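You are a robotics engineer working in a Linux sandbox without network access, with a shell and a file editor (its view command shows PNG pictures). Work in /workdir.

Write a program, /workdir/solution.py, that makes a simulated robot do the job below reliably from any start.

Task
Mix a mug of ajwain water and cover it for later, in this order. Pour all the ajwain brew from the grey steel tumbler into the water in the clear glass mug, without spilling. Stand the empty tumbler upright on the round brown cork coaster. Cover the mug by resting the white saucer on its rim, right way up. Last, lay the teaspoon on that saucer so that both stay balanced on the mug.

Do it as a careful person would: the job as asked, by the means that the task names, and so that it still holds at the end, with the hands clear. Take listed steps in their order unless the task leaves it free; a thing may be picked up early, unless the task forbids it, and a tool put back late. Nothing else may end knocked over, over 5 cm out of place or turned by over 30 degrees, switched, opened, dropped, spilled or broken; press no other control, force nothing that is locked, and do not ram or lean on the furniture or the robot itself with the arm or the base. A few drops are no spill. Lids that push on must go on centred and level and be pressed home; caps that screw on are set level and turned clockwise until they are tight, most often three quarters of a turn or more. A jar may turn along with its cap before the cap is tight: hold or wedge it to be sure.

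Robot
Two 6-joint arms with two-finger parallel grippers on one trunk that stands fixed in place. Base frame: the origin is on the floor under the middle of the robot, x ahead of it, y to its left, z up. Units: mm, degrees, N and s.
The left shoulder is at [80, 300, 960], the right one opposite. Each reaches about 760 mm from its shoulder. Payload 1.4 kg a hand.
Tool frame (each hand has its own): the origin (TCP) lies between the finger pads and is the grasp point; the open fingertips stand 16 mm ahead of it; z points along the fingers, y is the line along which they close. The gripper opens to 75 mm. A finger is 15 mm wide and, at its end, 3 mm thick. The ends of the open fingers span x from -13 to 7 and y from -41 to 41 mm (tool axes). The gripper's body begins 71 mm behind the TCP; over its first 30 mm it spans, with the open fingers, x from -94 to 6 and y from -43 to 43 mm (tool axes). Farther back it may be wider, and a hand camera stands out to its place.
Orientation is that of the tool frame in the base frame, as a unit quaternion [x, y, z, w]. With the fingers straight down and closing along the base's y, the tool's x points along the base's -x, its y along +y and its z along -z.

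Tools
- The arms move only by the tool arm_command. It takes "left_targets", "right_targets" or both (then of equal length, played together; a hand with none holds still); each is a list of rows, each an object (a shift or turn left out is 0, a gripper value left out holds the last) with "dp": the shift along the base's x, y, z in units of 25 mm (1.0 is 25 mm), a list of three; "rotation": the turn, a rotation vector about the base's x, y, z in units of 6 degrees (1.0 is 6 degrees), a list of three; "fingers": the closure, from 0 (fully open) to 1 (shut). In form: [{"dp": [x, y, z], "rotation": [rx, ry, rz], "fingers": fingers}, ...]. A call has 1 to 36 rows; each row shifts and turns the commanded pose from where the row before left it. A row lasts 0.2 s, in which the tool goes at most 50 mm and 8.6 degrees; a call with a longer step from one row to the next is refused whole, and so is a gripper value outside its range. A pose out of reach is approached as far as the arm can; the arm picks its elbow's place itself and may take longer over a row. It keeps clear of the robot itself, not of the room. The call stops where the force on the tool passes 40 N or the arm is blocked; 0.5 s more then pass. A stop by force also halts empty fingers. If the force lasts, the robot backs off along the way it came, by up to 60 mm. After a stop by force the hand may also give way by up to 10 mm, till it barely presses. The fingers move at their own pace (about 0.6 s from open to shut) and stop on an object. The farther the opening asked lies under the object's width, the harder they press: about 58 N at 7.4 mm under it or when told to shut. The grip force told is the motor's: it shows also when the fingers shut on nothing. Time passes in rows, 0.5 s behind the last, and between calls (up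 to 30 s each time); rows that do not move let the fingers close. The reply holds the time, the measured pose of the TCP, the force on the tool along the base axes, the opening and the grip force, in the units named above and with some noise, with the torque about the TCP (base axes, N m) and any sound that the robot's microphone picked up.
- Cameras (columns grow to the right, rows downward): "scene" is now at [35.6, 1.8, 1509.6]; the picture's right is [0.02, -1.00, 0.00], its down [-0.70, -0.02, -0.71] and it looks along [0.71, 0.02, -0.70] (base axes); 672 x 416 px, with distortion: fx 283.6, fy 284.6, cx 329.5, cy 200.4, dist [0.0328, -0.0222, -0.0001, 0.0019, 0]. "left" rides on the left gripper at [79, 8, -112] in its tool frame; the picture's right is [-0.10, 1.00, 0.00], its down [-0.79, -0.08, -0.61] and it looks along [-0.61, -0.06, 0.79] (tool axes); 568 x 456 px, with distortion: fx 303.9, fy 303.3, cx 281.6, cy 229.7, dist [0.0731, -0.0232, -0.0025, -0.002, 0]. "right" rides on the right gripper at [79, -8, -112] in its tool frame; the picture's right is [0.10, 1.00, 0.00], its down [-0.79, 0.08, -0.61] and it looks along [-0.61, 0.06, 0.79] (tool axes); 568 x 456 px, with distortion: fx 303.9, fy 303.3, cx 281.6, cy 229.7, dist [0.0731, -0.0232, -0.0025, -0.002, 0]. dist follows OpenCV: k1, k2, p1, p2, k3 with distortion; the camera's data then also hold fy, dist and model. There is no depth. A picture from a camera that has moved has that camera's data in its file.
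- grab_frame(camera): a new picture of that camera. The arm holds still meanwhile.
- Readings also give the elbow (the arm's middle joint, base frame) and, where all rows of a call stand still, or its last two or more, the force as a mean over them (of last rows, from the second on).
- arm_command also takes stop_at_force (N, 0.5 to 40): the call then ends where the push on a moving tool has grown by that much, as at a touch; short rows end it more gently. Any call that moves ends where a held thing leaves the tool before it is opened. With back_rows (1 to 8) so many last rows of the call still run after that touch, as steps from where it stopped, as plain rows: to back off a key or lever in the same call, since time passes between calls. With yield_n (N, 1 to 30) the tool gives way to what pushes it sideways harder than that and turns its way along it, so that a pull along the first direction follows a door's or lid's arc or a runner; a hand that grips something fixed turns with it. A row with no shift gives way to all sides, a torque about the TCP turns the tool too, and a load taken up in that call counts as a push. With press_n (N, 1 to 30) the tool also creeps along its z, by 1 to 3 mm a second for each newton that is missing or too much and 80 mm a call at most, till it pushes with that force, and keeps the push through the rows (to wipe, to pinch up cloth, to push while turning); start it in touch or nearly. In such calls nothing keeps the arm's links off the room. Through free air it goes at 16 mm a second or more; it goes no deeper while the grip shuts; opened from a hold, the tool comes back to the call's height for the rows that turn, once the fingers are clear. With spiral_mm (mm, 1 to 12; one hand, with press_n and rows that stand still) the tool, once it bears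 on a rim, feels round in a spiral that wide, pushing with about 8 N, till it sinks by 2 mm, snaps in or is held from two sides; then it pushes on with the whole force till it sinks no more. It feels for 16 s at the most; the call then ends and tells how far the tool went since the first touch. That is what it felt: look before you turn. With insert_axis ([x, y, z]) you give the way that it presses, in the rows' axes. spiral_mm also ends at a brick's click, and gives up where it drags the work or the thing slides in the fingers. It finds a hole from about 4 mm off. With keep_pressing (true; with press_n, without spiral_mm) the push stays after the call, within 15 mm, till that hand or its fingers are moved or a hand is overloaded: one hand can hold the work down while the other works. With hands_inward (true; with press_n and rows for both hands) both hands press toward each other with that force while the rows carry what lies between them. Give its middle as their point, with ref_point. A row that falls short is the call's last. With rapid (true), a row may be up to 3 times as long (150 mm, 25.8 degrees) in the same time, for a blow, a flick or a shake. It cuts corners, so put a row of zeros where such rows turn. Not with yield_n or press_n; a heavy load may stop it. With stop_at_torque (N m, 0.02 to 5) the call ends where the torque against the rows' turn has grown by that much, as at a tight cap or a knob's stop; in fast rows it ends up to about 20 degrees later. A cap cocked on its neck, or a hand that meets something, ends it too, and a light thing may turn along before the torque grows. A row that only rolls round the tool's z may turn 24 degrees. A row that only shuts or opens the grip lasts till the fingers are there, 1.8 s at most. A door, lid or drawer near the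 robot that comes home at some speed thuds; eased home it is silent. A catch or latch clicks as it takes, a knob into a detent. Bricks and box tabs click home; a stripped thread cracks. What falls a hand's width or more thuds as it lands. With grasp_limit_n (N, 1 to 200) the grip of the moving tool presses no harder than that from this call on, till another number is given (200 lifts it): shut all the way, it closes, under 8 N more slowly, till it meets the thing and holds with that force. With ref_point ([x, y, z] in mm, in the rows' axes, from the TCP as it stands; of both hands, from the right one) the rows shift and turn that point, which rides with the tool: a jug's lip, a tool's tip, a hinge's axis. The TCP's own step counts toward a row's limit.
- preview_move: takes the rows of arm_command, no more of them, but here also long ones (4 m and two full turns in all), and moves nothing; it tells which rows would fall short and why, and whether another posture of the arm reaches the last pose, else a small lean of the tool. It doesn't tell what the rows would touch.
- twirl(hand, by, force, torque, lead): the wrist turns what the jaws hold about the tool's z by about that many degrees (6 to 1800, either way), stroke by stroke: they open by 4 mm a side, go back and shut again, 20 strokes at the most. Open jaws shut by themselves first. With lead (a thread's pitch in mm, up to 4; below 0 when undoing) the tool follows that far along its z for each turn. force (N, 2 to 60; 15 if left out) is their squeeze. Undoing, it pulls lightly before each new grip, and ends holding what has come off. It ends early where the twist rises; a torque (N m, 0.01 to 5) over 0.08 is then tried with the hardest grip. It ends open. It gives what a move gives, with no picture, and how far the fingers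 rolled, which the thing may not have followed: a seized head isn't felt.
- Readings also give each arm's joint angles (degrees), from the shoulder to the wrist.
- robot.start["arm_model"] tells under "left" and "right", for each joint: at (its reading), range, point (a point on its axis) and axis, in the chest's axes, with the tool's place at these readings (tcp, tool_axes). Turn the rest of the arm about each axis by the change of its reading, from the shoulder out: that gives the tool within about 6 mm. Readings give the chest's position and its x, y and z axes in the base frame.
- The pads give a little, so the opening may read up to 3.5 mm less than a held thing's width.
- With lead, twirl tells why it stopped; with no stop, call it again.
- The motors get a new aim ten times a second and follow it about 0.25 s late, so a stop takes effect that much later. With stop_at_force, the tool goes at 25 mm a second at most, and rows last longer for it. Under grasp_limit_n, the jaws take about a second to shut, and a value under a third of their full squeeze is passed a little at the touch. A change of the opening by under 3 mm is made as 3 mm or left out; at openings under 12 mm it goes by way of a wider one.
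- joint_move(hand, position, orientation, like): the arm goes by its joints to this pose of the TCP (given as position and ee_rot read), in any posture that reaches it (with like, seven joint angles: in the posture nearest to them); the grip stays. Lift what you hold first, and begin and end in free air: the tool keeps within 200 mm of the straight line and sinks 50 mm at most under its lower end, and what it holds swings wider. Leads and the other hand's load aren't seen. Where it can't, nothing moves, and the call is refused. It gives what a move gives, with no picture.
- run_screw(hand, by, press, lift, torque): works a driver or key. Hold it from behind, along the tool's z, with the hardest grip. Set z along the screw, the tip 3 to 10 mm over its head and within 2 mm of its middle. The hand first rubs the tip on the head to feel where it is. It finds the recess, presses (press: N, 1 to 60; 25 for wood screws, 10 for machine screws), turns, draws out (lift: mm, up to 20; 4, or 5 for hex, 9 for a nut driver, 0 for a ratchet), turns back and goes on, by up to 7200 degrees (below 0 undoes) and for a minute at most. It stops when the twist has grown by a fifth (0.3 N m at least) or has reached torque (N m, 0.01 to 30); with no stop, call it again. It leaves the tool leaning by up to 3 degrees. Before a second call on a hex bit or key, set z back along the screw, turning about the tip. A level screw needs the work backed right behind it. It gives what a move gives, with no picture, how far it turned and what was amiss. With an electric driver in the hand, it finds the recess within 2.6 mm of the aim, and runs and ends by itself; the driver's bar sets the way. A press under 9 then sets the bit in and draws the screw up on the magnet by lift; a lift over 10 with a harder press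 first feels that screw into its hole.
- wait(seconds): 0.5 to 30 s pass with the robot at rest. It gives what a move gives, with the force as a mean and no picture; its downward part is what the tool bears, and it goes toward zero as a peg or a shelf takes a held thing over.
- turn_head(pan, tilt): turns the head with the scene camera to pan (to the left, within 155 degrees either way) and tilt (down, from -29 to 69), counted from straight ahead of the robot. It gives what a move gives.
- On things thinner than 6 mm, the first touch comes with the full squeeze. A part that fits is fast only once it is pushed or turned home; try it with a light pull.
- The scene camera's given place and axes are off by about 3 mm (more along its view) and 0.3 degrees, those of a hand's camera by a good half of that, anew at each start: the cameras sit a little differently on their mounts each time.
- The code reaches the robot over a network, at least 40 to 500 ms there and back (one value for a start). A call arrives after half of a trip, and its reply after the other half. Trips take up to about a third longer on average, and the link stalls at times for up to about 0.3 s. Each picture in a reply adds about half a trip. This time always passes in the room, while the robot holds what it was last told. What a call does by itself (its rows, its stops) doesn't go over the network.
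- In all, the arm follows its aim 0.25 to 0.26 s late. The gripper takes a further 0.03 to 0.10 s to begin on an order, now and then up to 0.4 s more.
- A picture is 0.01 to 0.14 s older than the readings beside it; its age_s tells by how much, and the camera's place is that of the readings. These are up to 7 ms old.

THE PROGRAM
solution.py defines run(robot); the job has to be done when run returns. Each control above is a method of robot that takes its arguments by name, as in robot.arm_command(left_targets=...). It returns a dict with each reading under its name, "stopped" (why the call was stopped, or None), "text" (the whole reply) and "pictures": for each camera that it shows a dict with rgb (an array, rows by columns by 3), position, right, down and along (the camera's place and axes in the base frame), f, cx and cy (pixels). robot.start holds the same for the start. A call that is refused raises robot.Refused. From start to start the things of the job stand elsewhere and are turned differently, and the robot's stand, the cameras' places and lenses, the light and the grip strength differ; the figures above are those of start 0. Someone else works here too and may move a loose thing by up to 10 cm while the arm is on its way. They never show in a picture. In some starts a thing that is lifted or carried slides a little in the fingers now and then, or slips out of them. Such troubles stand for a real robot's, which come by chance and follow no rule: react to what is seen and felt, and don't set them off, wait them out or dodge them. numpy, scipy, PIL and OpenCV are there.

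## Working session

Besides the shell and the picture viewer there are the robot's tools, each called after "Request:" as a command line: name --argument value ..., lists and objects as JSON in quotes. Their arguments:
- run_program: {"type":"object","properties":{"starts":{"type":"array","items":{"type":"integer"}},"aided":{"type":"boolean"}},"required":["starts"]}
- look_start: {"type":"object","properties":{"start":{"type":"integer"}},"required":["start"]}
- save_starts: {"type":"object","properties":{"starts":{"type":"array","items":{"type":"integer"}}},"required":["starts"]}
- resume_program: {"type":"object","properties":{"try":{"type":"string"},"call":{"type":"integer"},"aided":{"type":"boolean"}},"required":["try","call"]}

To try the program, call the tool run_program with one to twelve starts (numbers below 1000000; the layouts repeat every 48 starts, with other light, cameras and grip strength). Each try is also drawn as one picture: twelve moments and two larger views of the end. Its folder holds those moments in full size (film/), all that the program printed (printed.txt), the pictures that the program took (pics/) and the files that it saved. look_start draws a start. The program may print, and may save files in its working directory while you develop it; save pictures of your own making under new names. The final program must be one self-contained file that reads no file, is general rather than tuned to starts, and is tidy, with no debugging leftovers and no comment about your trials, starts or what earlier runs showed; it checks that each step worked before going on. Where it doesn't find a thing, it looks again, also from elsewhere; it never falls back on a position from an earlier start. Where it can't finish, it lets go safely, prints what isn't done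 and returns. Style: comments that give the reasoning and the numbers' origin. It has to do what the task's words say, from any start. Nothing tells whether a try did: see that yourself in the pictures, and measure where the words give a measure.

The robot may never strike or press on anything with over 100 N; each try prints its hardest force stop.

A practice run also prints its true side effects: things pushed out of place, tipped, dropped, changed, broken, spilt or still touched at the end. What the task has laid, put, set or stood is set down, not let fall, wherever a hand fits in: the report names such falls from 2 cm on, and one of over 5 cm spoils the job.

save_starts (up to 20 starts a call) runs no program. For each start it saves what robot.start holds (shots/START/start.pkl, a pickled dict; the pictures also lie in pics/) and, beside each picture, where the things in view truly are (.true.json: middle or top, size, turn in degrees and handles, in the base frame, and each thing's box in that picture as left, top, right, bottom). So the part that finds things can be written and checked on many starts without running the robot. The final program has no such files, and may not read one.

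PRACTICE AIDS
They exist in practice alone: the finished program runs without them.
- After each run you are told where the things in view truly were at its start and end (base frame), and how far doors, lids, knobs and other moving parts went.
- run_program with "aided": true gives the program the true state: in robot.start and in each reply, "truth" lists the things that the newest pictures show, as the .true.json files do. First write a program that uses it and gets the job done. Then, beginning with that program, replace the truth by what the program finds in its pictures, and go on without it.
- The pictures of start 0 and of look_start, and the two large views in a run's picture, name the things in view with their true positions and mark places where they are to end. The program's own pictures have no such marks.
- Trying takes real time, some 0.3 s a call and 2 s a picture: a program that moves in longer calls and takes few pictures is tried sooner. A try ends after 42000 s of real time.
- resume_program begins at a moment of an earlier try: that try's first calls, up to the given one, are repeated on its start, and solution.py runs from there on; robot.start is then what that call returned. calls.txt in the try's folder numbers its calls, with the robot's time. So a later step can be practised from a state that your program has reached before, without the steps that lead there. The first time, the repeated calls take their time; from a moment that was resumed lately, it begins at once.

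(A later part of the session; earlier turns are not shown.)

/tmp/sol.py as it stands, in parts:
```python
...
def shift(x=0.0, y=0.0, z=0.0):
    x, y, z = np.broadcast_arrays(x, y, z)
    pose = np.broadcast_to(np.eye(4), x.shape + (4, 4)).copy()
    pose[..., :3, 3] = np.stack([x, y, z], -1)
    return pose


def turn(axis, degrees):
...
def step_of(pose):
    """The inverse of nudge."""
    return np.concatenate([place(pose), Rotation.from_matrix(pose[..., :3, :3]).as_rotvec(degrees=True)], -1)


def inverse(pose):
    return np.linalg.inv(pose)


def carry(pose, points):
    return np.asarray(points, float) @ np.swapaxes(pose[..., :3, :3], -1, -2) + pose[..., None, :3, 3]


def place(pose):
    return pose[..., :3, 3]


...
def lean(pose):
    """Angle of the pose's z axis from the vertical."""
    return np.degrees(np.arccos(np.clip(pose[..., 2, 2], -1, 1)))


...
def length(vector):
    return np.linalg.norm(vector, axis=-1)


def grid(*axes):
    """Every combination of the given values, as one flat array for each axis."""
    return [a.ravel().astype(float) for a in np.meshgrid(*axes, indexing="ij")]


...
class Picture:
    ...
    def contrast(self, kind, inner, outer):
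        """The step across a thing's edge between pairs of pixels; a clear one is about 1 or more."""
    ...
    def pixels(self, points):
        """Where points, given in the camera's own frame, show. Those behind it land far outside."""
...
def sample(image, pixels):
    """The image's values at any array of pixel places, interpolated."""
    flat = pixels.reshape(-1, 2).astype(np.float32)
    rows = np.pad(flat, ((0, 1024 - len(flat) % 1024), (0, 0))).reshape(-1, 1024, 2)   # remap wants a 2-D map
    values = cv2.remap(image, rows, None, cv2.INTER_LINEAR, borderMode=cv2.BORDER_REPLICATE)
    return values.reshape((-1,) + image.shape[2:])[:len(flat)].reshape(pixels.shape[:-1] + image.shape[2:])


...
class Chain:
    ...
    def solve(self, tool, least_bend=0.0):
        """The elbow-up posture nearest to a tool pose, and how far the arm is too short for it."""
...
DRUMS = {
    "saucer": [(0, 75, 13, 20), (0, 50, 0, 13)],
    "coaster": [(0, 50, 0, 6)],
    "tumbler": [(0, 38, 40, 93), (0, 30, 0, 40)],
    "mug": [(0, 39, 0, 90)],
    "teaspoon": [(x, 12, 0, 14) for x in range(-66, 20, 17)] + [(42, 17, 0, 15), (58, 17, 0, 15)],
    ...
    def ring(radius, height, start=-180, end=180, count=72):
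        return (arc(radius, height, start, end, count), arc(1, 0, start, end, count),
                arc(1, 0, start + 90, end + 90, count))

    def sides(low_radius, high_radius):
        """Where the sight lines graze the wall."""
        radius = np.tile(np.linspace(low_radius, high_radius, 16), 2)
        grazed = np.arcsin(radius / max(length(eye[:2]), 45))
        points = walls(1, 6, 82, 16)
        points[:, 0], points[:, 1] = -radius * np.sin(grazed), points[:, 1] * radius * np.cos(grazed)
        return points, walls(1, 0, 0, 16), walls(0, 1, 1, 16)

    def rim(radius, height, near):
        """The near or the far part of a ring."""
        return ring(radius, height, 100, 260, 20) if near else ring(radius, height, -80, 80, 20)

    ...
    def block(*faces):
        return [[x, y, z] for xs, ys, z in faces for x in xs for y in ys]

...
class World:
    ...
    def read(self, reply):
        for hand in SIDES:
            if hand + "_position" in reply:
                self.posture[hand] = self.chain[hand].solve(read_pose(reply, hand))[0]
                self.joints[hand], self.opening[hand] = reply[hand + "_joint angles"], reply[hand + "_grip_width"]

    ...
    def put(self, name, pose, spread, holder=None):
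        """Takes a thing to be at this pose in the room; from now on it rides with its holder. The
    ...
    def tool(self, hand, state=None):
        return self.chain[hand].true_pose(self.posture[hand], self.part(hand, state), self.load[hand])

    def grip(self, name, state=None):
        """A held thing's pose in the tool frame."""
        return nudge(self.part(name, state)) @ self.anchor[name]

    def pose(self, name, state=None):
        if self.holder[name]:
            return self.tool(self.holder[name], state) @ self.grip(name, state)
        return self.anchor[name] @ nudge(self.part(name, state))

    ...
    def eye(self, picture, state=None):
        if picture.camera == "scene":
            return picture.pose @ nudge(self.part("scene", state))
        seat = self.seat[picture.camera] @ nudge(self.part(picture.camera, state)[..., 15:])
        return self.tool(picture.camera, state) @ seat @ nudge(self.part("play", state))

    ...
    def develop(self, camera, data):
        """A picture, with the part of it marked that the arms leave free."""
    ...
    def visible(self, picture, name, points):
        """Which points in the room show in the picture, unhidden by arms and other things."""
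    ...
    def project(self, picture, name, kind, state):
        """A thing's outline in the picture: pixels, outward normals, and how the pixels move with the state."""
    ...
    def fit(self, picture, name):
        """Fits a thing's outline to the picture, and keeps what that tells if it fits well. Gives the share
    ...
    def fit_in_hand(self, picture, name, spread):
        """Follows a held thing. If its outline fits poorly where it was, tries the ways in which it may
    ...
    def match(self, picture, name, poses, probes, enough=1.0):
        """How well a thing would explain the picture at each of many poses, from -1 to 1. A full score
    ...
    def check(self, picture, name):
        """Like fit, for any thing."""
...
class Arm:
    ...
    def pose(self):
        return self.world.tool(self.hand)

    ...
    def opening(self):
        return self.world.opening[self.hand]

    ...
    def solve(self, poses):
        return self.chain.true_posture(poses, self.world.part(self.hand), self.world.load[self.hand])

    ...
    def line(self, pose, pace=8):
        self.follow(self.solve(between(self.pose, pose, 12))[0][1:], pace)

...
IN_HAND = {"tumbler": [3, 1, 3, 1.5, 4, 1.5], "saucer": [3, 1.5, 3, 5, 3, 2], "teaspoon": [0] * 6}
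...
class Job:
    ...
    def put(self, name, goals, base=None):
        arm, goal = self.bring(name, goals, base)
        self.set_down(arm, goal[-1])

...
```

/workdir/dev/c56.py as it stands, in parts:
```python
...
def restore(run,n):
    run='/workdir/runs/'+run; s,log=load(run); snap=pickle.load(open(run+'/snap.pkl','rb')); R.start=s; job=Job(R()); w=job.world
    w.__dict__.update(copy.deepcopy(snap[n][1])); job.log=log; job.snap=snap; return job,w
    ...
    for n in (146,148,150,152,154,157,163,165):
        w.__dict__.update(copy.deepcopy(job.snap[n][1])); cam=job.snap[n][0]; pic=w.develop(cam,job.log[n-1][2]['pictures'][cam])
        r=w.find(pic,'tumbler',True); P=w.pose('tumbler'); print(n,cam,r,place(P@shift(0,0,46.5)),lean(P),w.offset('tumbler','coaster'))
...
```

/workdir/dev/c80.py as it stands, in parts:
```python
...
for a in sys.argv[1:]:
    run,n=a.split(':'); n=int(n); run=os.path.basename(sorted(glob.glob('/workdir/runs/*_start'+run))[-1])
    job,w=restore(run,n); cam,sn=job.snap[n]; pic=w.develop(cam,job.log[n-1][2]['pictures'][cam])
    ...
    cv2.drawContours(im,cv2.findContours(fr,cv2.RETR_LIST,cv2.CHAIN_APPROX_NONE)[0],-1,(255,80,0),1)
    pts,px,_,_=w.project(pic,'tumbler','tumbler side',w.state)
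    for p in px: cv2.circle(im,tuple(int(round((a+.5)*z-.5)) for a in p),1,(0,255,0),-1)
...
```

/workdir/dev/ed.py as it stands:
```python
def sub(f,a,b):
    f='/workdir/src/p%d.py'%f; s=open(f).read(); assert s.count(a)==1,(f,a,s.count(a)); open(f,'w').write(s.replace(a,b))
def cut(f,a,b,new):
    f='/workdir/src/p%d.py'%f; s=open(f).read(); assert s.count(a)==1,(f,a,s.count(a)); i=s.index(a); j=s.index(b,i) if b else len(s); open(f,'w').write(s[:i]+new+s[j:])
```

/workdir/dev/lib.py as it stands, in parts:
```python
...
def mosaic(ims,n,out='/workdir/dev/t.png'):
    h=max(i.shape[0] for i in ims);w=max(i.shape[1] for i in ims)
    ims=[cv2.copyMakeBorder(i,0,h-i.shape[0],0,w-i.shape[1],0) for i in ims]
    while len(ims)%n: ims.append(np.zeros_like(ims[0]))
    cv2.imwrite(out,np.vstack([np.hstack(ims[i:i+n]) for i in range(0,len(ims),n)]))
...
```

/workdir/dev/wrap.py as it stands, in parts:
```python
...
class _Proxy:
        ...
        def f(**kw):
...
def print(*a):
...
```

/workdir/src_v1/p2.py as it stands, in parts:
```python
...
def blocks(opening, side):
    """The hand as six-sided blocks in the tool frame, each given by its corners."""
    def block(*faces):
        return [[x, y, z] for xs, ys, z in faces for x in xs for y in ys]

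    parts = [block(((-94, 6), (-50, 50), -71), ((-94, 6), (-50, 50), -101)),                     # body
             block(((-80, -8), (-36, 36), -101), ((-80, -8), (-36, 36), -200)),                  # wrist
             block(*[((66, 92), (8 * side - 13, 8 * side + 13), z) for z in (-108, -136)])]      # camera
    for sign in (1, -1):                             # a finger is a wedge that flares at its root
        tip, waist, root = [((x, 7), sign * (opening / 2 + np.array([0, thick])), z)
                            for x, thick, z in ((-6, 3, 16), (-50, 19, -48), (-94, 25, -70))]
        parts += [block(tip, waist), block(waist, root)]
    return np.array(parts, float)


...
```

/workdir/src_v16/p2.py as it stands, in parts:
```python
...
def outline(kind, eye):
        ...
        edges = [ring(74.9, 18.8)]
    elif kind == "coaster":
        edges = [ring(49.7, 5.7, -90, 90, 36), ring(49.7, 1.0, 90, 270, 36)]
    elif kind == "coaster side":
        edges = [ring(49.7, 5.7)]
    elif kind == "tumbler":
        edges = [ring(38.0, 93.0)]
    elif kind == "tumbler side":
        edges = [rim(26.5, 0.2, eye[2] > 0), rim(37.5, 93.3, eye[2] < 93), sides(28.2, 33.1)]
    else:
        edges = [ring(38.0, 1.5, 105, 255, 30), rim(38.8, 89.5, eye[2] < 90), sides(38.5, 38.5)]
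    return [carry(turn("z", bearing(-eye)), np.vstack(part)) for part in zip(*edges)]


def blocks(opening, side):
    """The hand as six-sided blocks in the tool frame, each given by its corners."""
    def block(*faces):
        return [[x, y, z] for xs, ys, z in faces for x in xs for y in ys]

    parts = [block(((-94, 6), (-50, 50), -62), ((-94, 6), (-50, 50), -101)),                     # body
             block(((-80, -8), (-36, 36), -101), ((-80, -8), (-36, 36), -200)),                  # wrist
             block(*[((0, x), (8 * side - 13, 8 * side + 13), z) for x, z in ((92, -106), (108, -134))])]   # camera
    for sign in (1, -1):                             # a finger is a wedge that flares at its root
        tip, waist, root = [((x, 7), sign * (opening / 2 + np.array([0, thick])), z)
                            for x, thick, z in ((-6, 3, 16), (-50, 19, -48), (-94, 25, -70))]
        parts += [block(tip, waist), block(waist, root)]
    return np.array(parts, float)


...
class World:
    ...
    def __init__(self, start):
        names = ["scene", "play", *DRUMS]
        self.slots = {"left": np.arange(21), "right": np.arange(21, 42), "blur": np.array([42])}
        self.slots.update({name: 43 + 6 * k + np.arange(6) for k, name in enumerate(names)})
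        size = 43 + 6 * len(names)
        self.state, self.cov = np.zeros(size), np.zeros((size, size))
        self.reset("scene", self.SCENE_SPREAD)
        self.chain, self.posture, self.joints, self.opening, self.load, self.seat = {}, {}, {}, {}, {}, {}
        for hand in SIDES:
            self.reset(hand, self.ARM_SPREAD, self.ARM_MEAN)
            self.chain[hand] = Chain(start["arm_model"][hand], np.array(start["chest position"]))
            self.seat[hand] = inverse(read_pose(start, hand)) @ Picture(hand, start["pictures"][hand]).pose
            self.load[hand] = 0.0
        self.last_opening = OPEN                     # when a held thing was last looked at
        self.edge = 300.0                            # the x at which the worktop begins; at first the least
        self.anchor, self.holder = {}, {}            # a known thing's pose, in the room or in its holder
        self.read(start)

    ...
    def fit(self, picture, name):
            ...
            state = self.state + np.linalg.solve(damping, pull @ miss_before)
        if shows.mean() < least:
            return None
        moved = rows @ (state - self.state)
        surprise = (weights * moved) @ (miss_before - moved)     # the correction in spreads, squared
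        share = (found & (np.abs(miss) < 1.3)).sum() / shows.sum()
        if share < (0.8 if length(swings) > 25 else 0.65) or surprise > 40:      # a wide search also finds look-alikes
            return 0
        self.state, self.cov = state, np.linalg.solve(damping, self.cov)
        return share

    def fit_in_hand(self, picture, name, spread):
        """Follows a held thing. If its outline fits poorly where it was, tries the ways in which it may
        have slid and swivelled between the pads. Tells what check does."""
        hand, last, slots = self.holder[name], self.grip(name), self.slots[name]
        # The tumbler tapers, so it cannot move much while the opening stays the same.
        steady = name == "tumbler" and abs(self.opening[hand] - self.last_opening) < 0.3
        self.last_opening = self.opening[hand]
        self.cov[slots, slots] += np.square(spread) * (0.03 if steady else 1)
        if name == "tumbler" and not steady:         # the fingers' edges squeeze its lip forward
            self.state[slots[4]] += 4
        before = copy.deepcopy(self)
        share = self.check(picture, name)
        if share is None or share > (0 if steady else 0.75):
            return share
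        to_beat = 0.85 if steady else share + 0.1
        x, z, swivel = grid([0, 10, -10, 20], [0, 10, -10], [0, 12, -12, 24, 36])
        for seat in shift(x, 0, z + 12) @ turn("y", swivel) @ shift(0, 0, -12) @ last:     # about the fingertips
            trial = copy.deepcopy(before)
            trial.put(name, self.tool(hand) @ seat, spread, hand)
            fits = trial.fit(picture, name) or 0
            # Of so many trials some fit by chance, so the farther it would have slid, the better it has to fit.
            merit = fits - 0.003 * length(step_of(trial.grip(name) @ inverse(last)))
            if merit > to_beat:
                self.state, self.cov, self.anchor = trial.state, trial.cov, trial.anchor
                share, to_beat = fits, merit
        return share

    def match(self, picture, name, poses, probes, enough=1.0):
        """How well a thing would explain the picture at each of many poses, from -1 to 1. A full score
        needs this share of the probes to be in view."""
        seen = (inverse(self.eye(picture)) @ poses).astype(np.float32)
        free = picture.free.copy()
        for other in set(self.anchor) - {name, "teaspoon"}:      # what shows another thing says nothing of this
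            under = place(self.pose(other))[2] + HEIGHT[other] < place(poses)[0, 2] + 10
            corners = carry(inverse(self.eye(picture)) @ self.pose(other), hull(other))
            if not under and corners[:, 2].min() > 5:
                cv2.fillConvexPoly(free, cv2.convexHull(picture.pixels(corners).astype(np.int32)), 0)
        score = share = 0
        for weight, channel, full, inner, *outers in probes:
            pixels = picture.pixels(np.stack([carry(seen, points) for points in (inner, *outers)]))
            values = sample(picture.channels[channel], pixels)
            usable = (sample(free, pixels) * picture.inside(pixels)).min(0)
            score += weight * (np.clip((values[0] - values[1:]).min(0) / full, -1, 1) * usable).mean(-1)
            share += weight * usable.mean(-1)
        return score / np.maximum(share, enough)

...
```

View /workdir/dev/t.png

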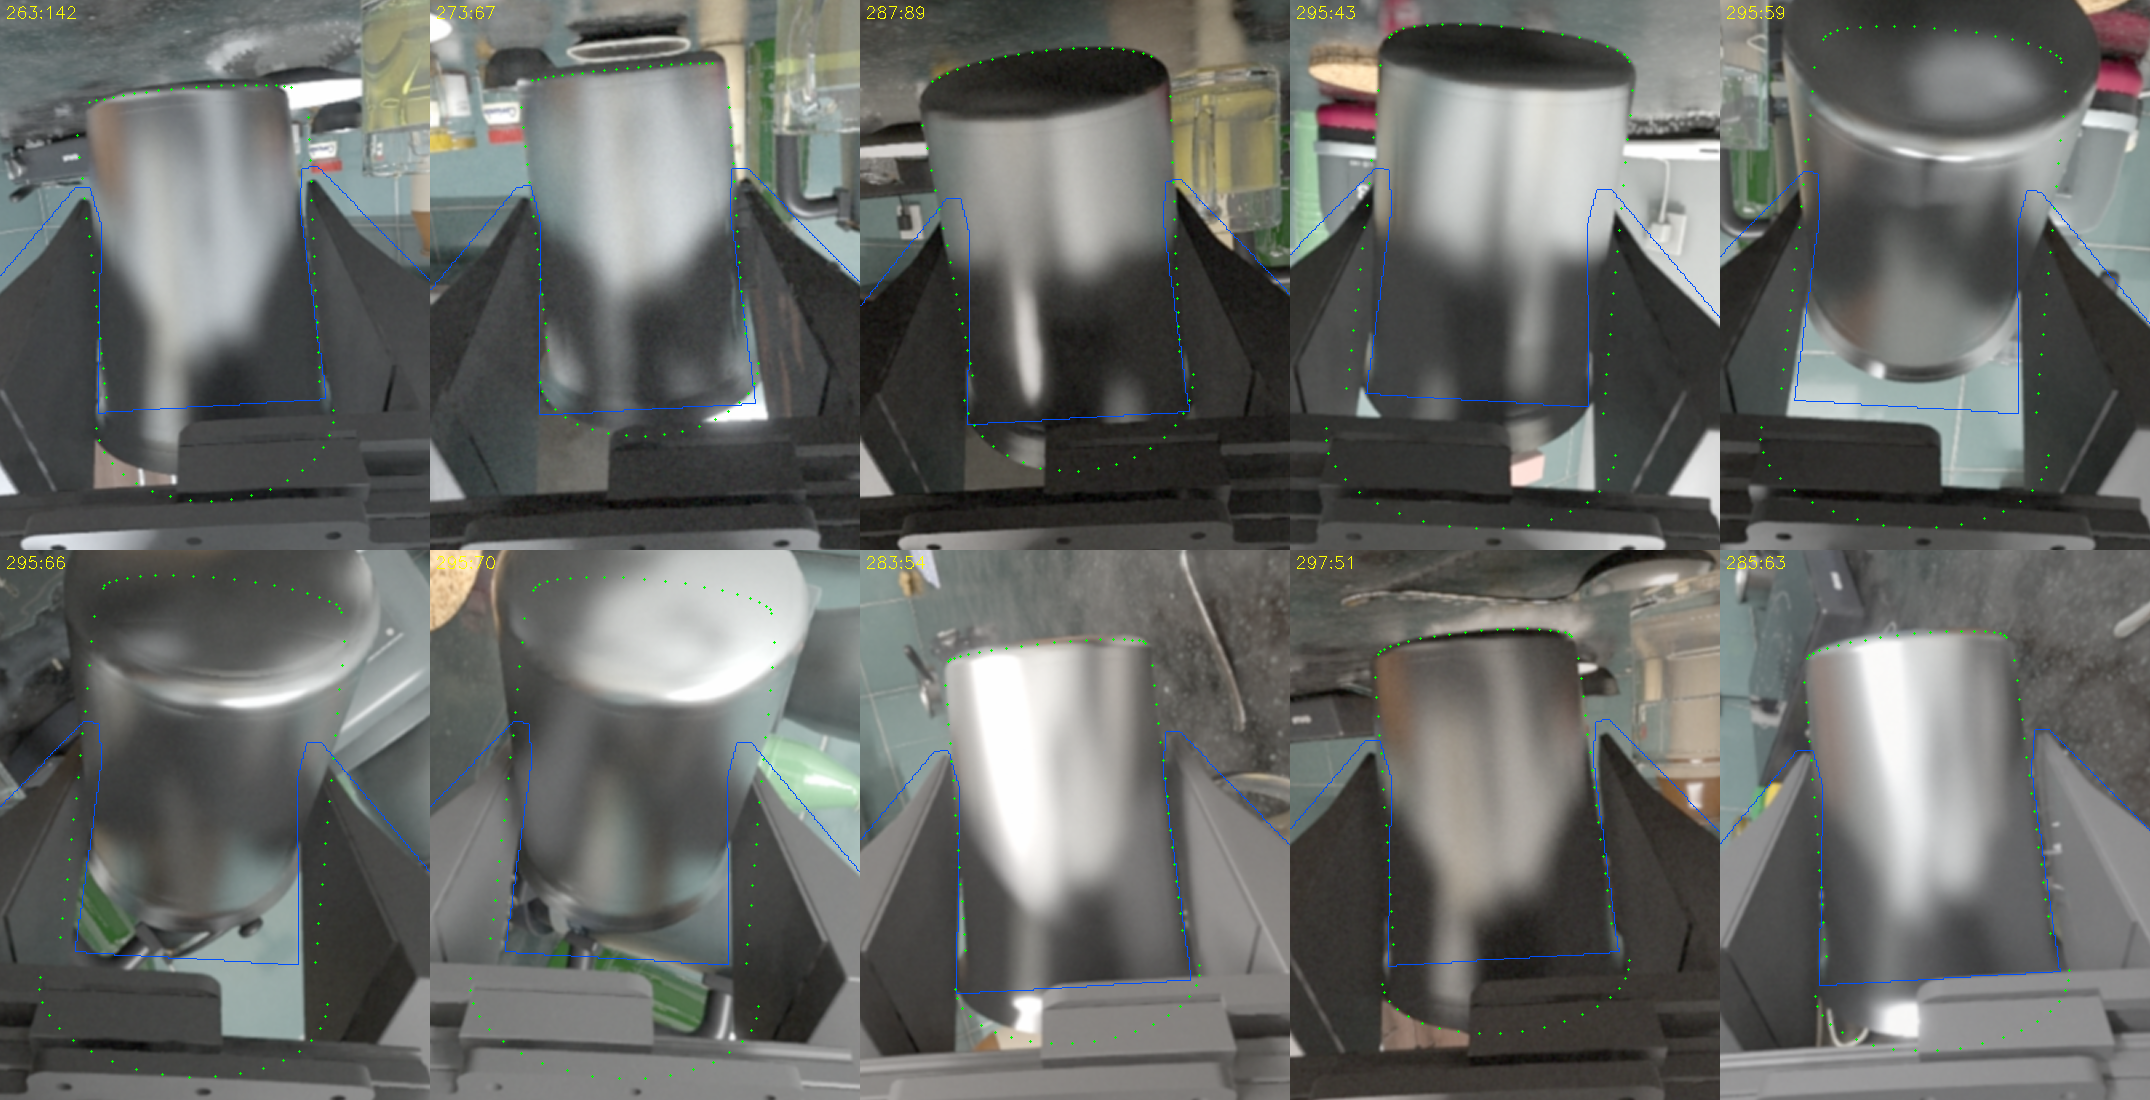

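```bash
cd /workdir/dev; cat > c81.py <<'E'
from c56 import *
import sys
ims=[]
for a in sys.argv[1:]:
    run,n=a.split(':'); n=int(n); run=os.path.basename(sorted(glob.glob('/workdir/runs/*_start'+run))[-1])
    job,w=restore(run,n); cam,sn=job.snap[n]; pic=w.develop(cam,job.log[n-1][2]['pictures'][cam])
    # rectify onto the plane x=6 of the tool frame
    z=6; y,h=np.meshgrid(np.arange(-45,45,1/z),np.arange(-50,-90,-1/z)); X=np.stack([0*y+6,y,h],-1)
    uv=pic.pixels(carry(inverse(w.eye(pic))@w.tool(cam),X.reshape(-1,3))).reshape(y.shape+(2,))
    im=np.clip(255*(sample(pic.rgb,uv)[...,::-1]/255)**.5,0,255).astype(np.uint8)
    for k in range(-40,41,10): cv2.line(im,((k+45)*z,0),((k+45)*z,12 if k else 240),(0,255,0),1)
    for k in range(-50,-90,-5): cv2.line(im,(0,(-50-k)*z),(20,(-50-k)*z),(0,255,0),1); cv2.putText(im,str(k),(22,(-50-k)*z+4),0,.35,(0,255,255),1)
    cv2.putText(im,'%s %s w%.0f'%(a,cam,w.opening[cam]),(65,28),0,.55,(0,255,255),1); ims.append(im)
mosaic(ims,3)
E
python c81.py 263:142 273:67 287:89 295:43 295:59 295:36 283:54 297:51 285:63 288:43 290:46 292:44
```

```text
(no output)
```

View /workdir/dev/t.png

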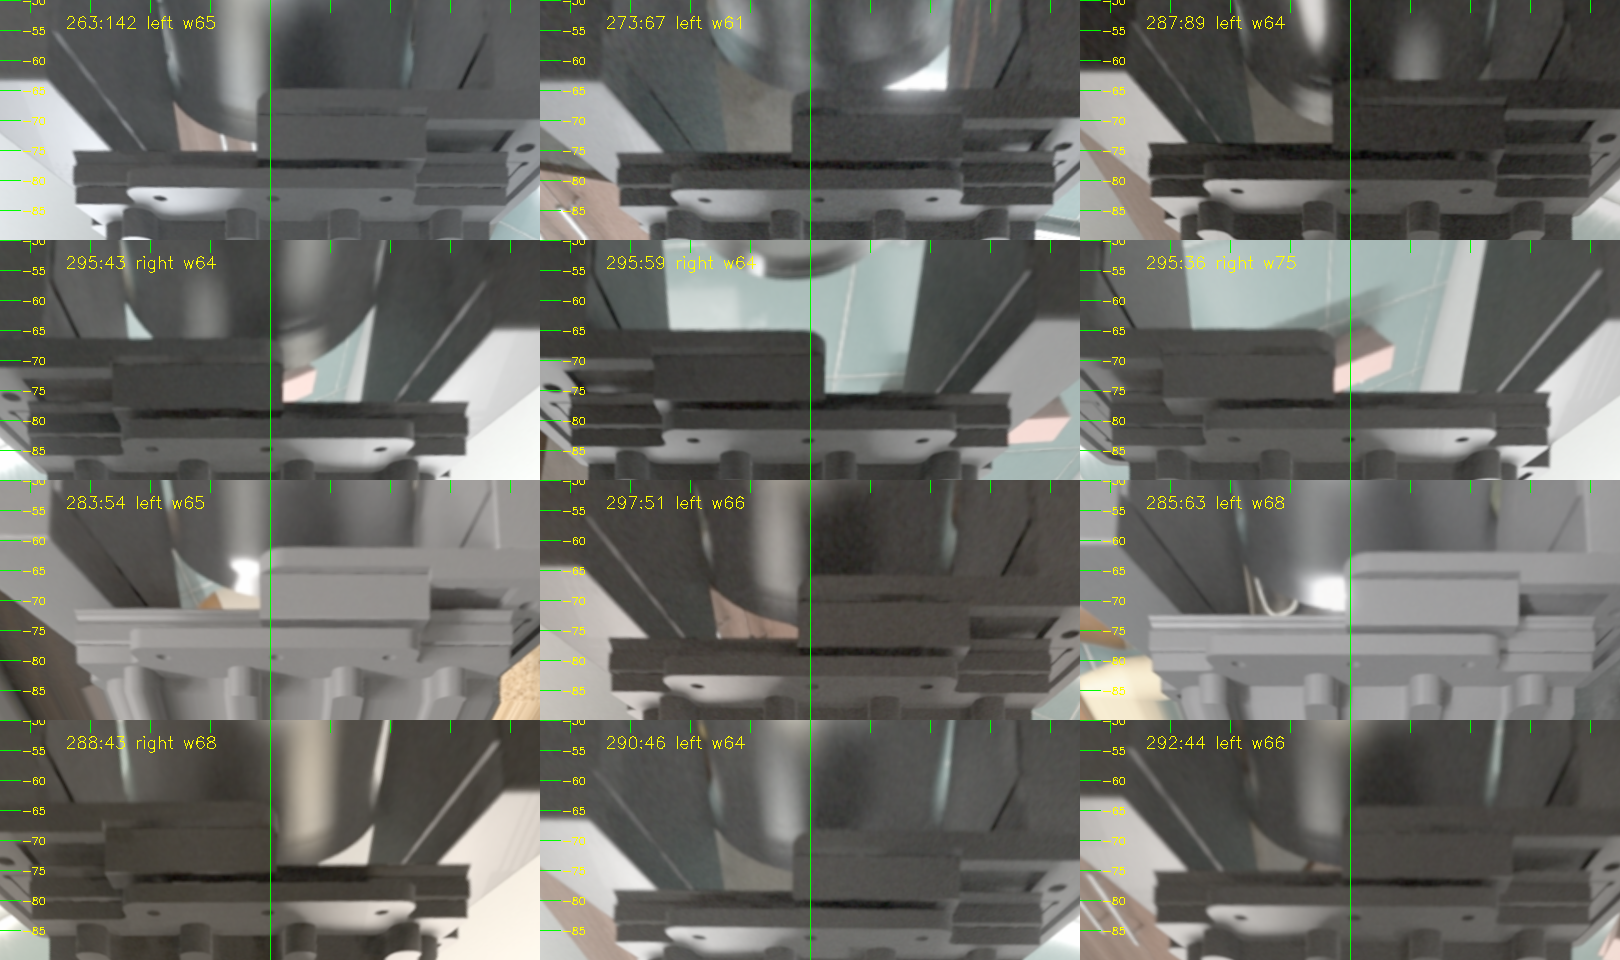

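```bash
cd /workdir/dev; cat ed.py; python - <<'E'
from ed import *
sub(2,'''    parts = [block(((-94, 6), (-50, 50), -62), ((-94, 6), (-50, 50), -101)),                     # body
''','''    parts = [block(((-94, 6), (-50, 50), -71), ((-94, 6), (-50, 50), -101)),                     # body
             block(*[((-94, 6), (-5 * side, 50 * side), z) for z in (-62, -71)]),                # a finger's rack
''')
sub(2,'''        edges = [rim(26.5, 0.2, eye[2] > 0), rim(37.5, 93.3, eye[2] < 93), sides(28.2, 33.1)]
''','''        edges = [rim(26.5, 0.2, eye[2] > 0), rim(37.5, 93.3, eye[2] < 93), sides(28.2, 33.1)]
        if eye[2] < -12:                             # its underside shows, and mirrors other things than its wall
            edges.append(rim(26.5, 0.2, True))
''')
E
cat > c82.py <<'E'
from c56 import *
import sys
# fits from a given seat offset, draws zoomed
ims=[]
for a in sys.argv[1:]:
    run,n,x,z,sw=a.split(':'); n=int(n); run=os.path.basename(sorted(glob.glob('/workdir/runs/*_start'+run))[-1])
    job,w=restore(run,n); cam,sn=job.snap[n]; pic=w.develop(cam,job.log[n-1][2]['pictures'][cam]); b=w.grip('tumbler')
    w.put('tumbler',w.tool(cam)@shift(float(x),0,float(z))@turn('y',float(sw))@b,[1.5,1,1.5,1,2,1],cam); r=w.fit(pic,'tumbler')
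    im=np.clip(255*(pic.rgb[...,::-1]/255)**.6,0,255).astype(np.uint8); z=2.2
    im=cv2.resize(im,None,fx=z,fy=z,interpolation=cv2.INTER_CUBIC)
    fr=cv2.resize(pic.free,None,fx=z,fy=z,interpolation=cv2.INTER_NEAREST).astype(np.uint8)
    cv2.drawContours(im,cv2.findContours(fr,cv2.RETR_LIST,cv2.CHAIN_APPROX_NONE)[0],-1,(255,80,0),1)
    pts,px,_,_=w.project(pic,'tumbler','tumbler side',w.state)
    for p in px: cv2.circle(im,tuple(int(round((a+.5)*z-.5)) for a in p),1,(0,255,0),-1)
    im=im[60:860,370:900].copy(); cv2.putText(im,a,(5,18),0,.55,(0,255,255),1); ims.append(im)
    print(a,r,step_of(w.grip('tumbler')@inverse(b)).round(),'eye',place(inverse(w.pose('tumbler'))@w.eye(pic)).round())
mosaic(ims,4)
E
python c82.py 287:89:9:-8:25 295:43:11:-12:24 263:142:3:-8:15 295:59:-5:5:50
```

```text
def sub(f,a,b):
    f='/workdir/src/p%d.py'%f; s=open(f).read(); assert s.count(a)==1,(f,a,s.count(a)); open(f,'w').write(s.replace(a,b))
def cut(f,a,b,new):
    f='/workdir/src/p%d.py'%f; s=open(f).read(); assert s.count(a)==1,(f,a,s.count(a)); i=s.index(a); j=s.index(b,i) if b else len(s); open(f,'w').write(s[:i]+new+s[j:])
287:89:9:-8:25 0.8620689655172413 [  8.  -0. -10.  -0.  25.   0.] eye [-112.    7.  -29.]
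295:43:11:-12:24 0.711864406779661 [ 10.  -0. -13.   0.  26.  -1.] eye [-112.   -6.  -25.]
263:142:3:-8:15 0.7777777777777778 [ 3.  1. -9. -1. 14.  1.] eye [-124.    6.  -12.]
295:59:-5:5:50 0 [-5.  0.  5. -0. 50. -0.] eye [-55.  -8. -82.]
```

View /workdir/dev/t.png

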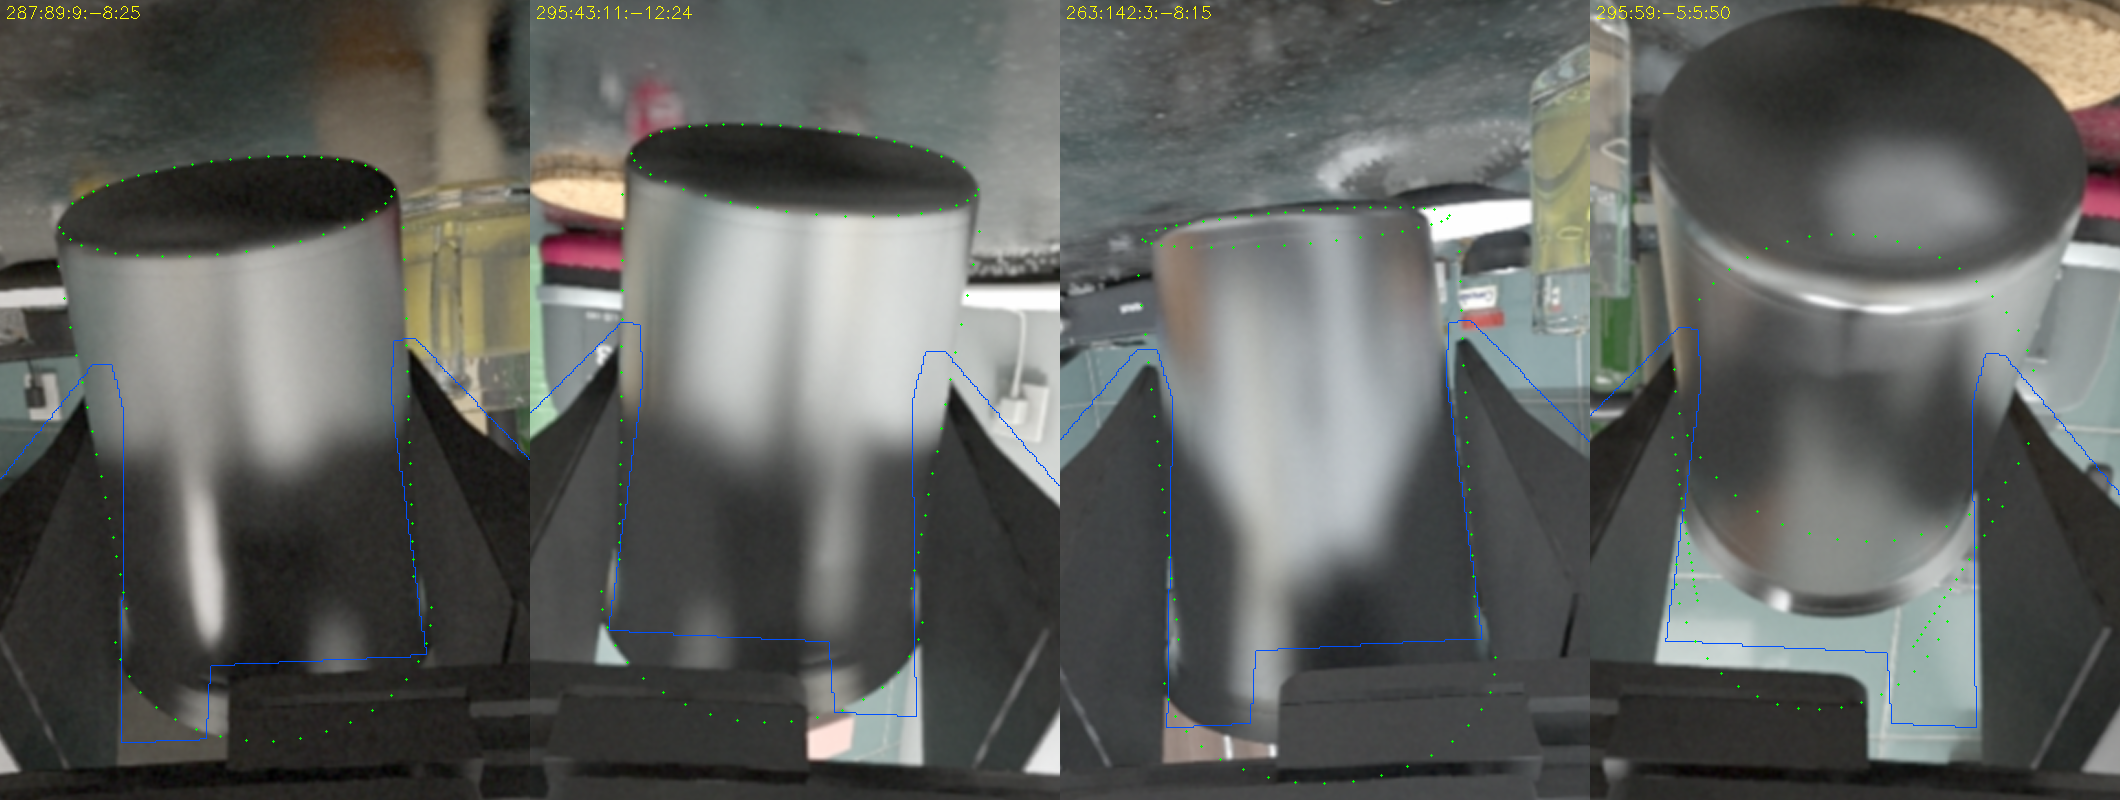

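```bash
cd /workdir/dev; cat > c83.py <<'E'
from c56 import *
import sys
for a in sys.argv[1:]:
    run,n,x,z,sw=a.split(':'); n=int(n); run=os.path.basename(sorted(glob.glob('/workdir/runs/*_start'+run))[-1])
    job,w=restore(run,n); cam,sn=job.snap[n]; pic=w.develop(cam,job.log[n-1][2]['pictures'][cam]); b=w.grip('tumbler')
    w.put('tumbler',w.tool(cam)@shift(float(x),0,float(z))@turn('y',float(sw))@b,[1.5,1,1.5,1,2,1],cam); r=w.fit(pic,'tumbler')
    pts,px,nm,_=w.project(pic,'tumbler','tumbler side',w.state); v=w.visible(pic,'tumbler',carry(w.pose('tumbler'),pts))
    off=np.arange(-6,6.1,.25); sp=px[:,None]+nm[:,None]*off[:,None]; st=pic.contrast('tumbler side',sp-nm[:,None],sp+nm[:,None])
    m=np.where(v,off[st.argmax(1)],np.nan); c=st.max(1)
    print(a,r,step_of(w.grip('tumbler')@inverse(b)).round(),place(inverse(w.pose('tumbler'))@w.eye(pic)).round())
    for nme,s in (('far',slice(0,20)),('lip',slice(20,40)),('side',slice(40,72)),('near',slice(72,92))):
        print('  ',nme,' '.join('%.1f(%.1f)'%(a,b) for a,b in zip(m[s],c[s]) if a==a))
E
python c83.py 287:89:9:-8:25 287:91:0:0:0 295:43:11:-12:24 295:45:-3:7:23
```

```text
287:89:9:-8:25 0.8620689655172413 [  8.  -0. -10.  -0.  25.   0.] [-112.    7.  -29.]
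   far 0.0(1.4) 0.2(2.2) -0.2(1.8) 0.2(2.1) -0.2(1.6) -0.2(1.6) -0.2(1.9) 0.0(2.0) -0.5(2.2) 0.2(1.6) 0.2(1.7) -0.5(2.2) 0.0(2.0) 0.0(2.5) 0.0(2.5) 0.5(2.9) 0.5(3.0) 0.5(3.0) 0.8(3.6) -0.2(3.7)
   lip -0.5(1.6) -1.5(0.2) 0.2(1.3) 0.2(1.3) 0.8(1.0) -0.5(0.6)
   side -1.2(2.1) -0.8(1.2) 0.0(0.7) -0.2(0.9) -3.5(0.2) 4.2(0.7) 0.2(3.2) -0.8(2.3) 0.0(1.0) 4.8(0.4) 2.0(0.3) 3.5(2.4)
   near 1.0(3.2) 3.5(2.3) 1.8(1.6) 1.5(1.3) 0.5(2.0) -2.2(1.7) 0.5(1.6) -0.5(1.5) -1.0(1.4) -0.5(1.3) 0.5(1.6) -0.2(1.4) -0.5(1.4) 0.0(1.4) 1.2(1.3) -1.2(0.9) -0.2(1.2) 1.5(0.8) 4.2(1.7) 0.8(2.3)
287:91:0:0:0 0.8032786885245902 [-1.  0. -0. -0.  1.  0.] [-112.    7.  -30.]
   far 1.8(1.2) 0.2(1.1) 0.5(0.6) 0.0(2.7) -0.2(3.3) -0.5(2.0) -0.5(1.7) -0.2(1.7) -0.5(2.1) 0.0(2.2) 0.0(2.8) -0.5(2.9) 0.2(2.4) 0.0(2.2) 0.2(2.7) 0.8(2.8) 0.8(2.1) 1.0(1.0) -4.8(0.2) 0.5(1.5)
   lip 2.5(2.7) 2.5(1.9) 0.0(1.4) -0.2(2.3) -0.2(2.5) 0.2(2.3) 0.8(2.7)
   side -1.5(0.5) -0.8(0.6) -3.8(0.4) -3.2(0.4) 3.5(0.3) 3.5(0.3) 3.0(1.0) -0.8(0.9) 0.0(1.3) -2.5(0.3) -0.5(0.8) -1.5(1.1) 1.5(0.3) 3.0(2.0)
   near 0.0(0.7) 4.2(0.4) 1.5(0.8) 0.8(1.2) 0.2(2.0) -0.2(1.5) -0.8(1.8) -0.8(1.7) -0.2(2.4) 0.2(2.3) 0.2(2.7) 0.5(3.0) 0.5(2.3) 1.0(2.1) 1.2(1.5) -3.2(1.5) -0.2(0.8) -2.5(0.8) -0.2(1.2) -1.2(1.1)
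295:43:11:-12:24 0.711864406779661 [ 10.  -0. -13.   0.  26.  -1.] [-112.   -6.  -25.]
   far 0.2(2.3) 0.5(2.5) 0.2(2.7) 0.2(2.6) 0.5(2.2) 0.2(2.5) 0.0(2.4) -0.5(2.2) -0.2(2.7) -0.5(2.7) -0.5(2.5) -0.5(2.8) -0.2(2.5) -0.5(1.7) 0.2(1.8) 0.2(1.7) 0.5(1.7) 0.8(1.6) 0.2(1.8) -0.2(1.7)
   lip 0.5(3.1) -0.2(2.6) -0.5(2.6) -1.0(1.7) 3.8(1.7)
   side -2.2(1.2) 3.0(1.2) -2.2(0.9) -4.0(0.2) -3.5(0.1) 1.5(0.6) 4.0(2.3) -1.2(2.9) -0.2(1.2) -0.2(0.6) -0.2(0.6) 1.5(0.7) 1.5(0.5) 1.2(1.5)
   near -0.5(1.6) 3.0(1.2) 1.2(0.6) 1.8(1.6) 0.8(1.6) 0.2(1.7) 0.2(1.7) -0.2(1.6) -1.2(1.6) -0.5(1.2) -2.8(1.2) 0.0(1.8) 0.5(1.6) -2.8(1.1) -1.8(1.2) 0.8(1.5) 2.5(1.6) 3.2(1.0) 3.8(1.2) 1.0(2.3)
295:45:-3:7:23 0 [-3. -0.  7. -0. 23. -0.] [-107.   -9.  -33.]
   far 6.0(0.8) 2.0(0.9) -1.0(1.0) -3.5(1.0) -5.5(0.9) -6.0(0.6) -3.2(0.5) -4.0(0.7) -3.5(0.7) -2.8(0.6) -2.8(0.8) -1.2(0.6) -0.5(0.7) 1.8(0.7) -6.0(1.4) -4.8(1.7) -0.8(1.6) 4.0(1.3) 6.0(0.5) 2.0(0.8)
   lip 3.5(2.7) 6.0(2.3) 4.8(0.2) -6.0(0.6)
   side -6.0(0.3) -5.5(0.4) -5.5(0.5) 4.5(2.5) 6.0(1.2) -0.5(0.2) 3.5(2.4) 2.0(1.4) 0.8(0.3) 3.2(1.9) 4.0(1.8) 3.8(0.7)
   near -2.8(2.9) -2.5(1.7) 4.5(1.1) 6.0(0.1) 6.0(0.0) 3.5(0.0) -3.8(0.0) -0.5(0.0) -1.2(0.0) -5.2(0.0) -4.5(0.0) -4.2(0.0) 0.8(0.0) -2.8(0.0) 2.5(0.1) -2.5(0.1) 6.0(0.1) 5.0(0.1) 6.0(0.3) 6.0(1.1)
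```

```bash
cd /workdir/dev; python - <<'E'
from ed import *
sub(2,'''            edges.append(rim(26.5, 0.2, True))
''','''            edges.append(ring(26.5, 0.3, 125, 235, 14))
''')
sub(2,'''        self.state, self.cov = state, np.linalg.solve(damping, self.cov)
        return share
''','''        self.state, self.cov = state, np.linalg.solve(damping, self.cov)
        self.evidence = (share - 0.5) * shows.sum()  # by chance, half of the points may find an edge
        return share
''')
cut(2,'''        to_beat = 0.85 if steady else share + 0.1
''','''    def match(''','''        least, to_beat = 0.8 if steady else 0, self.evidence + 3 if share else 0
        x, z, swivel = grid([0, 10, -10, 20], [0, 10, -10], [0, 12, -12, 24, 36])
        for seat in shift(x, 0, z + 12) @ turn("y", swivel) @ shift(0, 0, -12) @ last:     # about the fingertips
            trial = copy.deepcopy(before)
            trial.put(name, self.tool(hand) @ seat, spread, hand)
            fits = trial.fit(picture, name) or 0
            # Of so many trials some fit by chance, so the farther it would have slid, the better it has to fit.
            merit = trial.evidence - 0.12 * length(step_of(trial.grip(name) @ inverse(last)))
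            if fits > least and merit > to_beat:
                self.state, self.cov, self.anchor = trial.state, trial.cov, trial.anchor
                share, to_beat = fits, merit
        return share

''')
sub(2,'''        self.edge = 300.0 ''','''        self.evidence = 0.0                          # how many points of its outline speak for the last fit
        self.edge = 300.0 ''')
E
cat > c84.py <<'E'
"""replays the holding periods of the tumbler with the present code; prints seat and share at each check"""
from c56 import *
import sys,re
def seat(w):
    g=inverse(w.grip('tumbler')); tip=carry(g,[[0,0,16]])[0]; d=g[:2,2]/length(g[:2,2]); return 'd%.0f h%.0f p%.0f'%(tip[:2]@d,tip[2],lean(g)-90)
for run in sorted(sum([glob.glob('/workdir/runs/'+a+'*') for a in sys.argv[1:]],[])):
    txt=open(run+'/dev.txt').read(); old={int(m[1]):m[2] for m in re.finditer(r'#(\d+) grip  tum .*? (d-?\d+ h-?\d+ p-?\d+)',txt)}
    if not old: continue
    job,w=restore(os.path.basename(run),min(old)); prev=None; line=''
    for n in sorted(job.snap):
        cam,sn=job.snap[n]; h=sn['holder'].get('tumbler')
        if not h: prev=None; continue
        if prev!=h:
            w.__dict__.update(copy.deepcopy(sn)); line+='\n  '
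            w.last_opening=[r for k,_,r in job.log[:n-2] if isinstance(r,dict) and h+'_grip_width' in r][-1][h+'_grip_width']
        else: w.__dict__.update(copy.deepcopy({k:sn[k] for k in ('posture','opening','load')}))
        prev=h; pic=w.develop(cam,job.log[n-1][2]['pictures'][cam])
        if n in old:
            t=time.time(); r=w.fit_in_hand(pic,'tumbler',IN_HAND['tumbler']); t=time.time()-t
            a,b=[np.array(re.findall(r'-?\d+',s),float) for s in (seat(w),old[n])]
            line+=' #%d %s%s %s%s |'%(n,'LOST' if not r else '%.0f'%(100*r),'*' if t>.5 else '',seat(w),' (was %s)'%old[n] if abs(a-b).max()>4 else '')
            for k in DRUMS:
                if k!='tumbler': w.check(pic,k)
        else:
            for k in DRUMS: w.check(pic,k)
    print(run[-12:],line,flush=True)
E
export OMP_NUM_THREADS=1; python c84.py 048 049_start27 > /tmp/a.txt & python c84.py 049_start28 050 051 > /tmp/b.txt; wait; cat /tmp/b.txt
```

```text
049_start281 
   #44 77 d5 h33 p26 | #46 75 d5 h33 p27 | #53 LOST* d4 h34 p27 | #55 70 d4 h34 p27 | #57 75 d4 h34 p26 | #59 77 d4 h35 p26 | #65 82 d5 h34 p26 | #68 70 d4 h35 p27 |
049_start282 
   #50 93 d11 h30 p28 | #52 95 d11 h30 p28 | #59 78 d11 h31 p28 | #61 84 d11 h31 p28 | #63 75 d10 h31 p27 | #65 71 d10 h32 p27 | #71 87 d10 h32 p27 | #75 77 d10 h32 p28 |
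049_start283 
   #41 84 d6 h30 p26 | #43 65 d6 h30 p26 | #50 65 d5 h31 p24 | #52 67 d4 h32 p23 | #54 75 d4 h33 p23 | #56 78 d4 h33 p24 | #62 77* d10 h28 p28 | #65 89 d10 h29 p28 |
049_start284 
   #45 91 d6 h32 p27 | #47 87 d6 h32 p27 | #57 86 d6 h33 p26 | #59 74 d6 h33 p27 | #61 70 d6 h33 p26 | #63 82 d7 h33 p26 | #69 77 d7 h33 p26 | #72 77 d6 h33 p26 |
049_start285 
   #48 83 d9 h31 p28 | #50 75 d8 h31 p28 | #57 87* d11 h30 p30 | #59 74 d11 h30 p30 | #61 80 d11 h30 p30 | #63 74 d11 h31 p30 | #69 84 d11 h31 p30 | #73 81 d10 h32 p29 |
049_start286 
   #48 87 d14 h33 p29 | #50 73 d15 h33 p29 | #57 72 d15 h35 p29 | #59 74 d16 h35 p29 | #61 79 d16 h35 p29 | #63 81 d16 h35 p29 | #69 73 d15 h35 p29 | #73 83 d16 h35 p28 |
050_start279 
   #60 88 d5 h30 p29 | #62 80 d5 h30 p29 | #69 71 d6 h29 p28 | #71 81 d6 h29 p28 | #73 77 d7 h29 p28 | #75 83 d5 h29 p29 | #81 88 d6 h29 p29 | #84 74 d7 h29 p29 |
051_start287 
   #43 95 d9 h30 p29 | #45 91 d9 h30 p29 | #52 84 d8 h29 p29 | #54 68 d8 h30 p29 | #56 68 d8 h29 p28 | #58 87 d8 h30 p28 | #64 82 d8 h29 p29 | #67 87 d9 h29 p29 |
   #89 94* d20 h46 p3 | #91 83 d20 h47 p2 |
051_start288 
   #43 80 d10 h30 p28 | #45 86 d11 h30 p28 | #52 90 d14 h29 p28 | #54 78 d15 h29 p28 | #56 89 d15 h29 p28 | #58 83 d15 h29 p29 | #64 100 d15 h28 p29 | #67 94 d14 h29 p29 |
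   #91 86 d8 h29 p29 | #93 83 d9 h29 p29 |
051_start289 
   #51 94 d8 h32 p27 | #53 91 d8 h32 p27 | #60 71 d9 h32 p27 | #62 82 d9 h32 p27 | #64 83 d9 h32 p27 | #66 67 d9 h33 p27 | #72 87 d10 h33 p28 | #75 93 d10 h32 p27 |
051_start290 
   #46 93 d7 h29 p26 | #48 77 d7 h29 p26 | #55 LOST* d4 h31 p26 | #57 67 d4 h32 p26 | #59 72 d4 h33 p24 | #61 75 d3 h33 p24 | #67 86 d3 h32 p25 | #70 75 d3 h33 p25 |
051_start291 
   #42 86 d4 h29 p29 | #44 73 d4 h29 p29 | #51 72 d3 h30 p29 | #53 71 d2 h30 p30 | #55 81* d6 h29 p28 | #57 80 d7 h29 p28 | #63 85 d7 h28 p29 | #66 90 d8 h29 p29 |
051_start292 
   #44 84 d6 h30 p28 | #46 76 d6 h30 p29 | #53 80 d5 h31 p30 | #55 78 d5 h32 p30 | #57 85* d11 h29 p30 | #59 91 d12 h29 p31 | #65 82 d12 h28 p32 | #68 76 d12 h28 p32 |
051_start293 
   #45 87 d10 h30 p28 | #47 91 d10 h29 p28 | #54 75 d8 h31 p28 | #56 71 d9 h31 p29 | #58 75 d9 h30 p28 | #60 76 d9 h30 p30 | #66 88 d9 h30 p30 | #69 85 d9 h30 p29 |
051_start294 
   #50 91 d8 h29 p29 | #52 84 d8 h29 p28 | #59 65 d8 h30 p27 | #61 68 d8 h30 p29 | #63 83 d8 h30 p28 | #65 78 d8 h30 p29 | #71 89 d8 h30 p28 | #74 76 d9 h29 p28 |
051_start295 
   #43 81* d22 h50 p2 (was d31 h38 p25) | #45 89 d21 h49 p2 (was d31 h38 p25) | #59 81* d12 h69 p-23 (was d31 h38 p25) | #66 LOST* d12 h69 p-23 (was d31 h38 p25) | #68 72 d12 h70 p-24 (was d31 h38 p25) | #70 70 d12 h70 p-24 (was d30 h38 p25) | #72 81 d11 h69 p-23 (was d31 h38 p25) | #78 79 d12 h69 p-23 (was d31 h38 p25) | #89 79 d12 h70 p-23 (was d32 h38 p25) | #96 76 d12 h71 p-24 (was d32 h38 p25) | #98 76 d12 h70 p-24 (was d32 h38 p25) | #100 73 d13 h70 p-24 (was d32 h38 p25) | #102 83 d12 h70 p-23 (was d32 h38 p25) | #108 81 d12 h70 p-23 (was d32 h38 p25) | #111 84 d12 h70 p-23 (was d32 h38 p25) | #125 77 d12 h70 p-26 (was d32 h38 p25) | #149 78 d12 h70 p-26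 (was d32 h38 p25) | #165 78 d12 h70 p-27 (was d32 h38 p25) |
051_start296 
   #46 82 d8 h29 p28 | #48 74 d8 h29 p29 | #55 80 d5 h31 p29 | #57 69 d5 h31 p29 | #59 68 d6 h31 p29 | #61 80 d5 h31 p28 | #67 77 d5 h31 p29 | #71 74 d4 h31 p29 |
051_start297 
   #49 85 d8 h30 p28 | #51 72 d8 h30 p28 | #58 67 d6 h32 p29 | #60 67 d6 h33 p28 | #62 73 d5 h33 p29 | #64 80 d5 h33 p28 | #70 85 d6 h33 p29 | #74 73 d7 h32 p28 |
051_start298 
   #50 87 d9 h30 p28 | #52 LOST* d9 h29 p28 | #59 68 d7 h31 p28 | #61 72 d8 h30 p28 | #63 70 d7 h31 p28 | #65 82 d7 h31 p28 | #71 78 d7 h31 p28 | #74 87 d8 h31 p27 |
```

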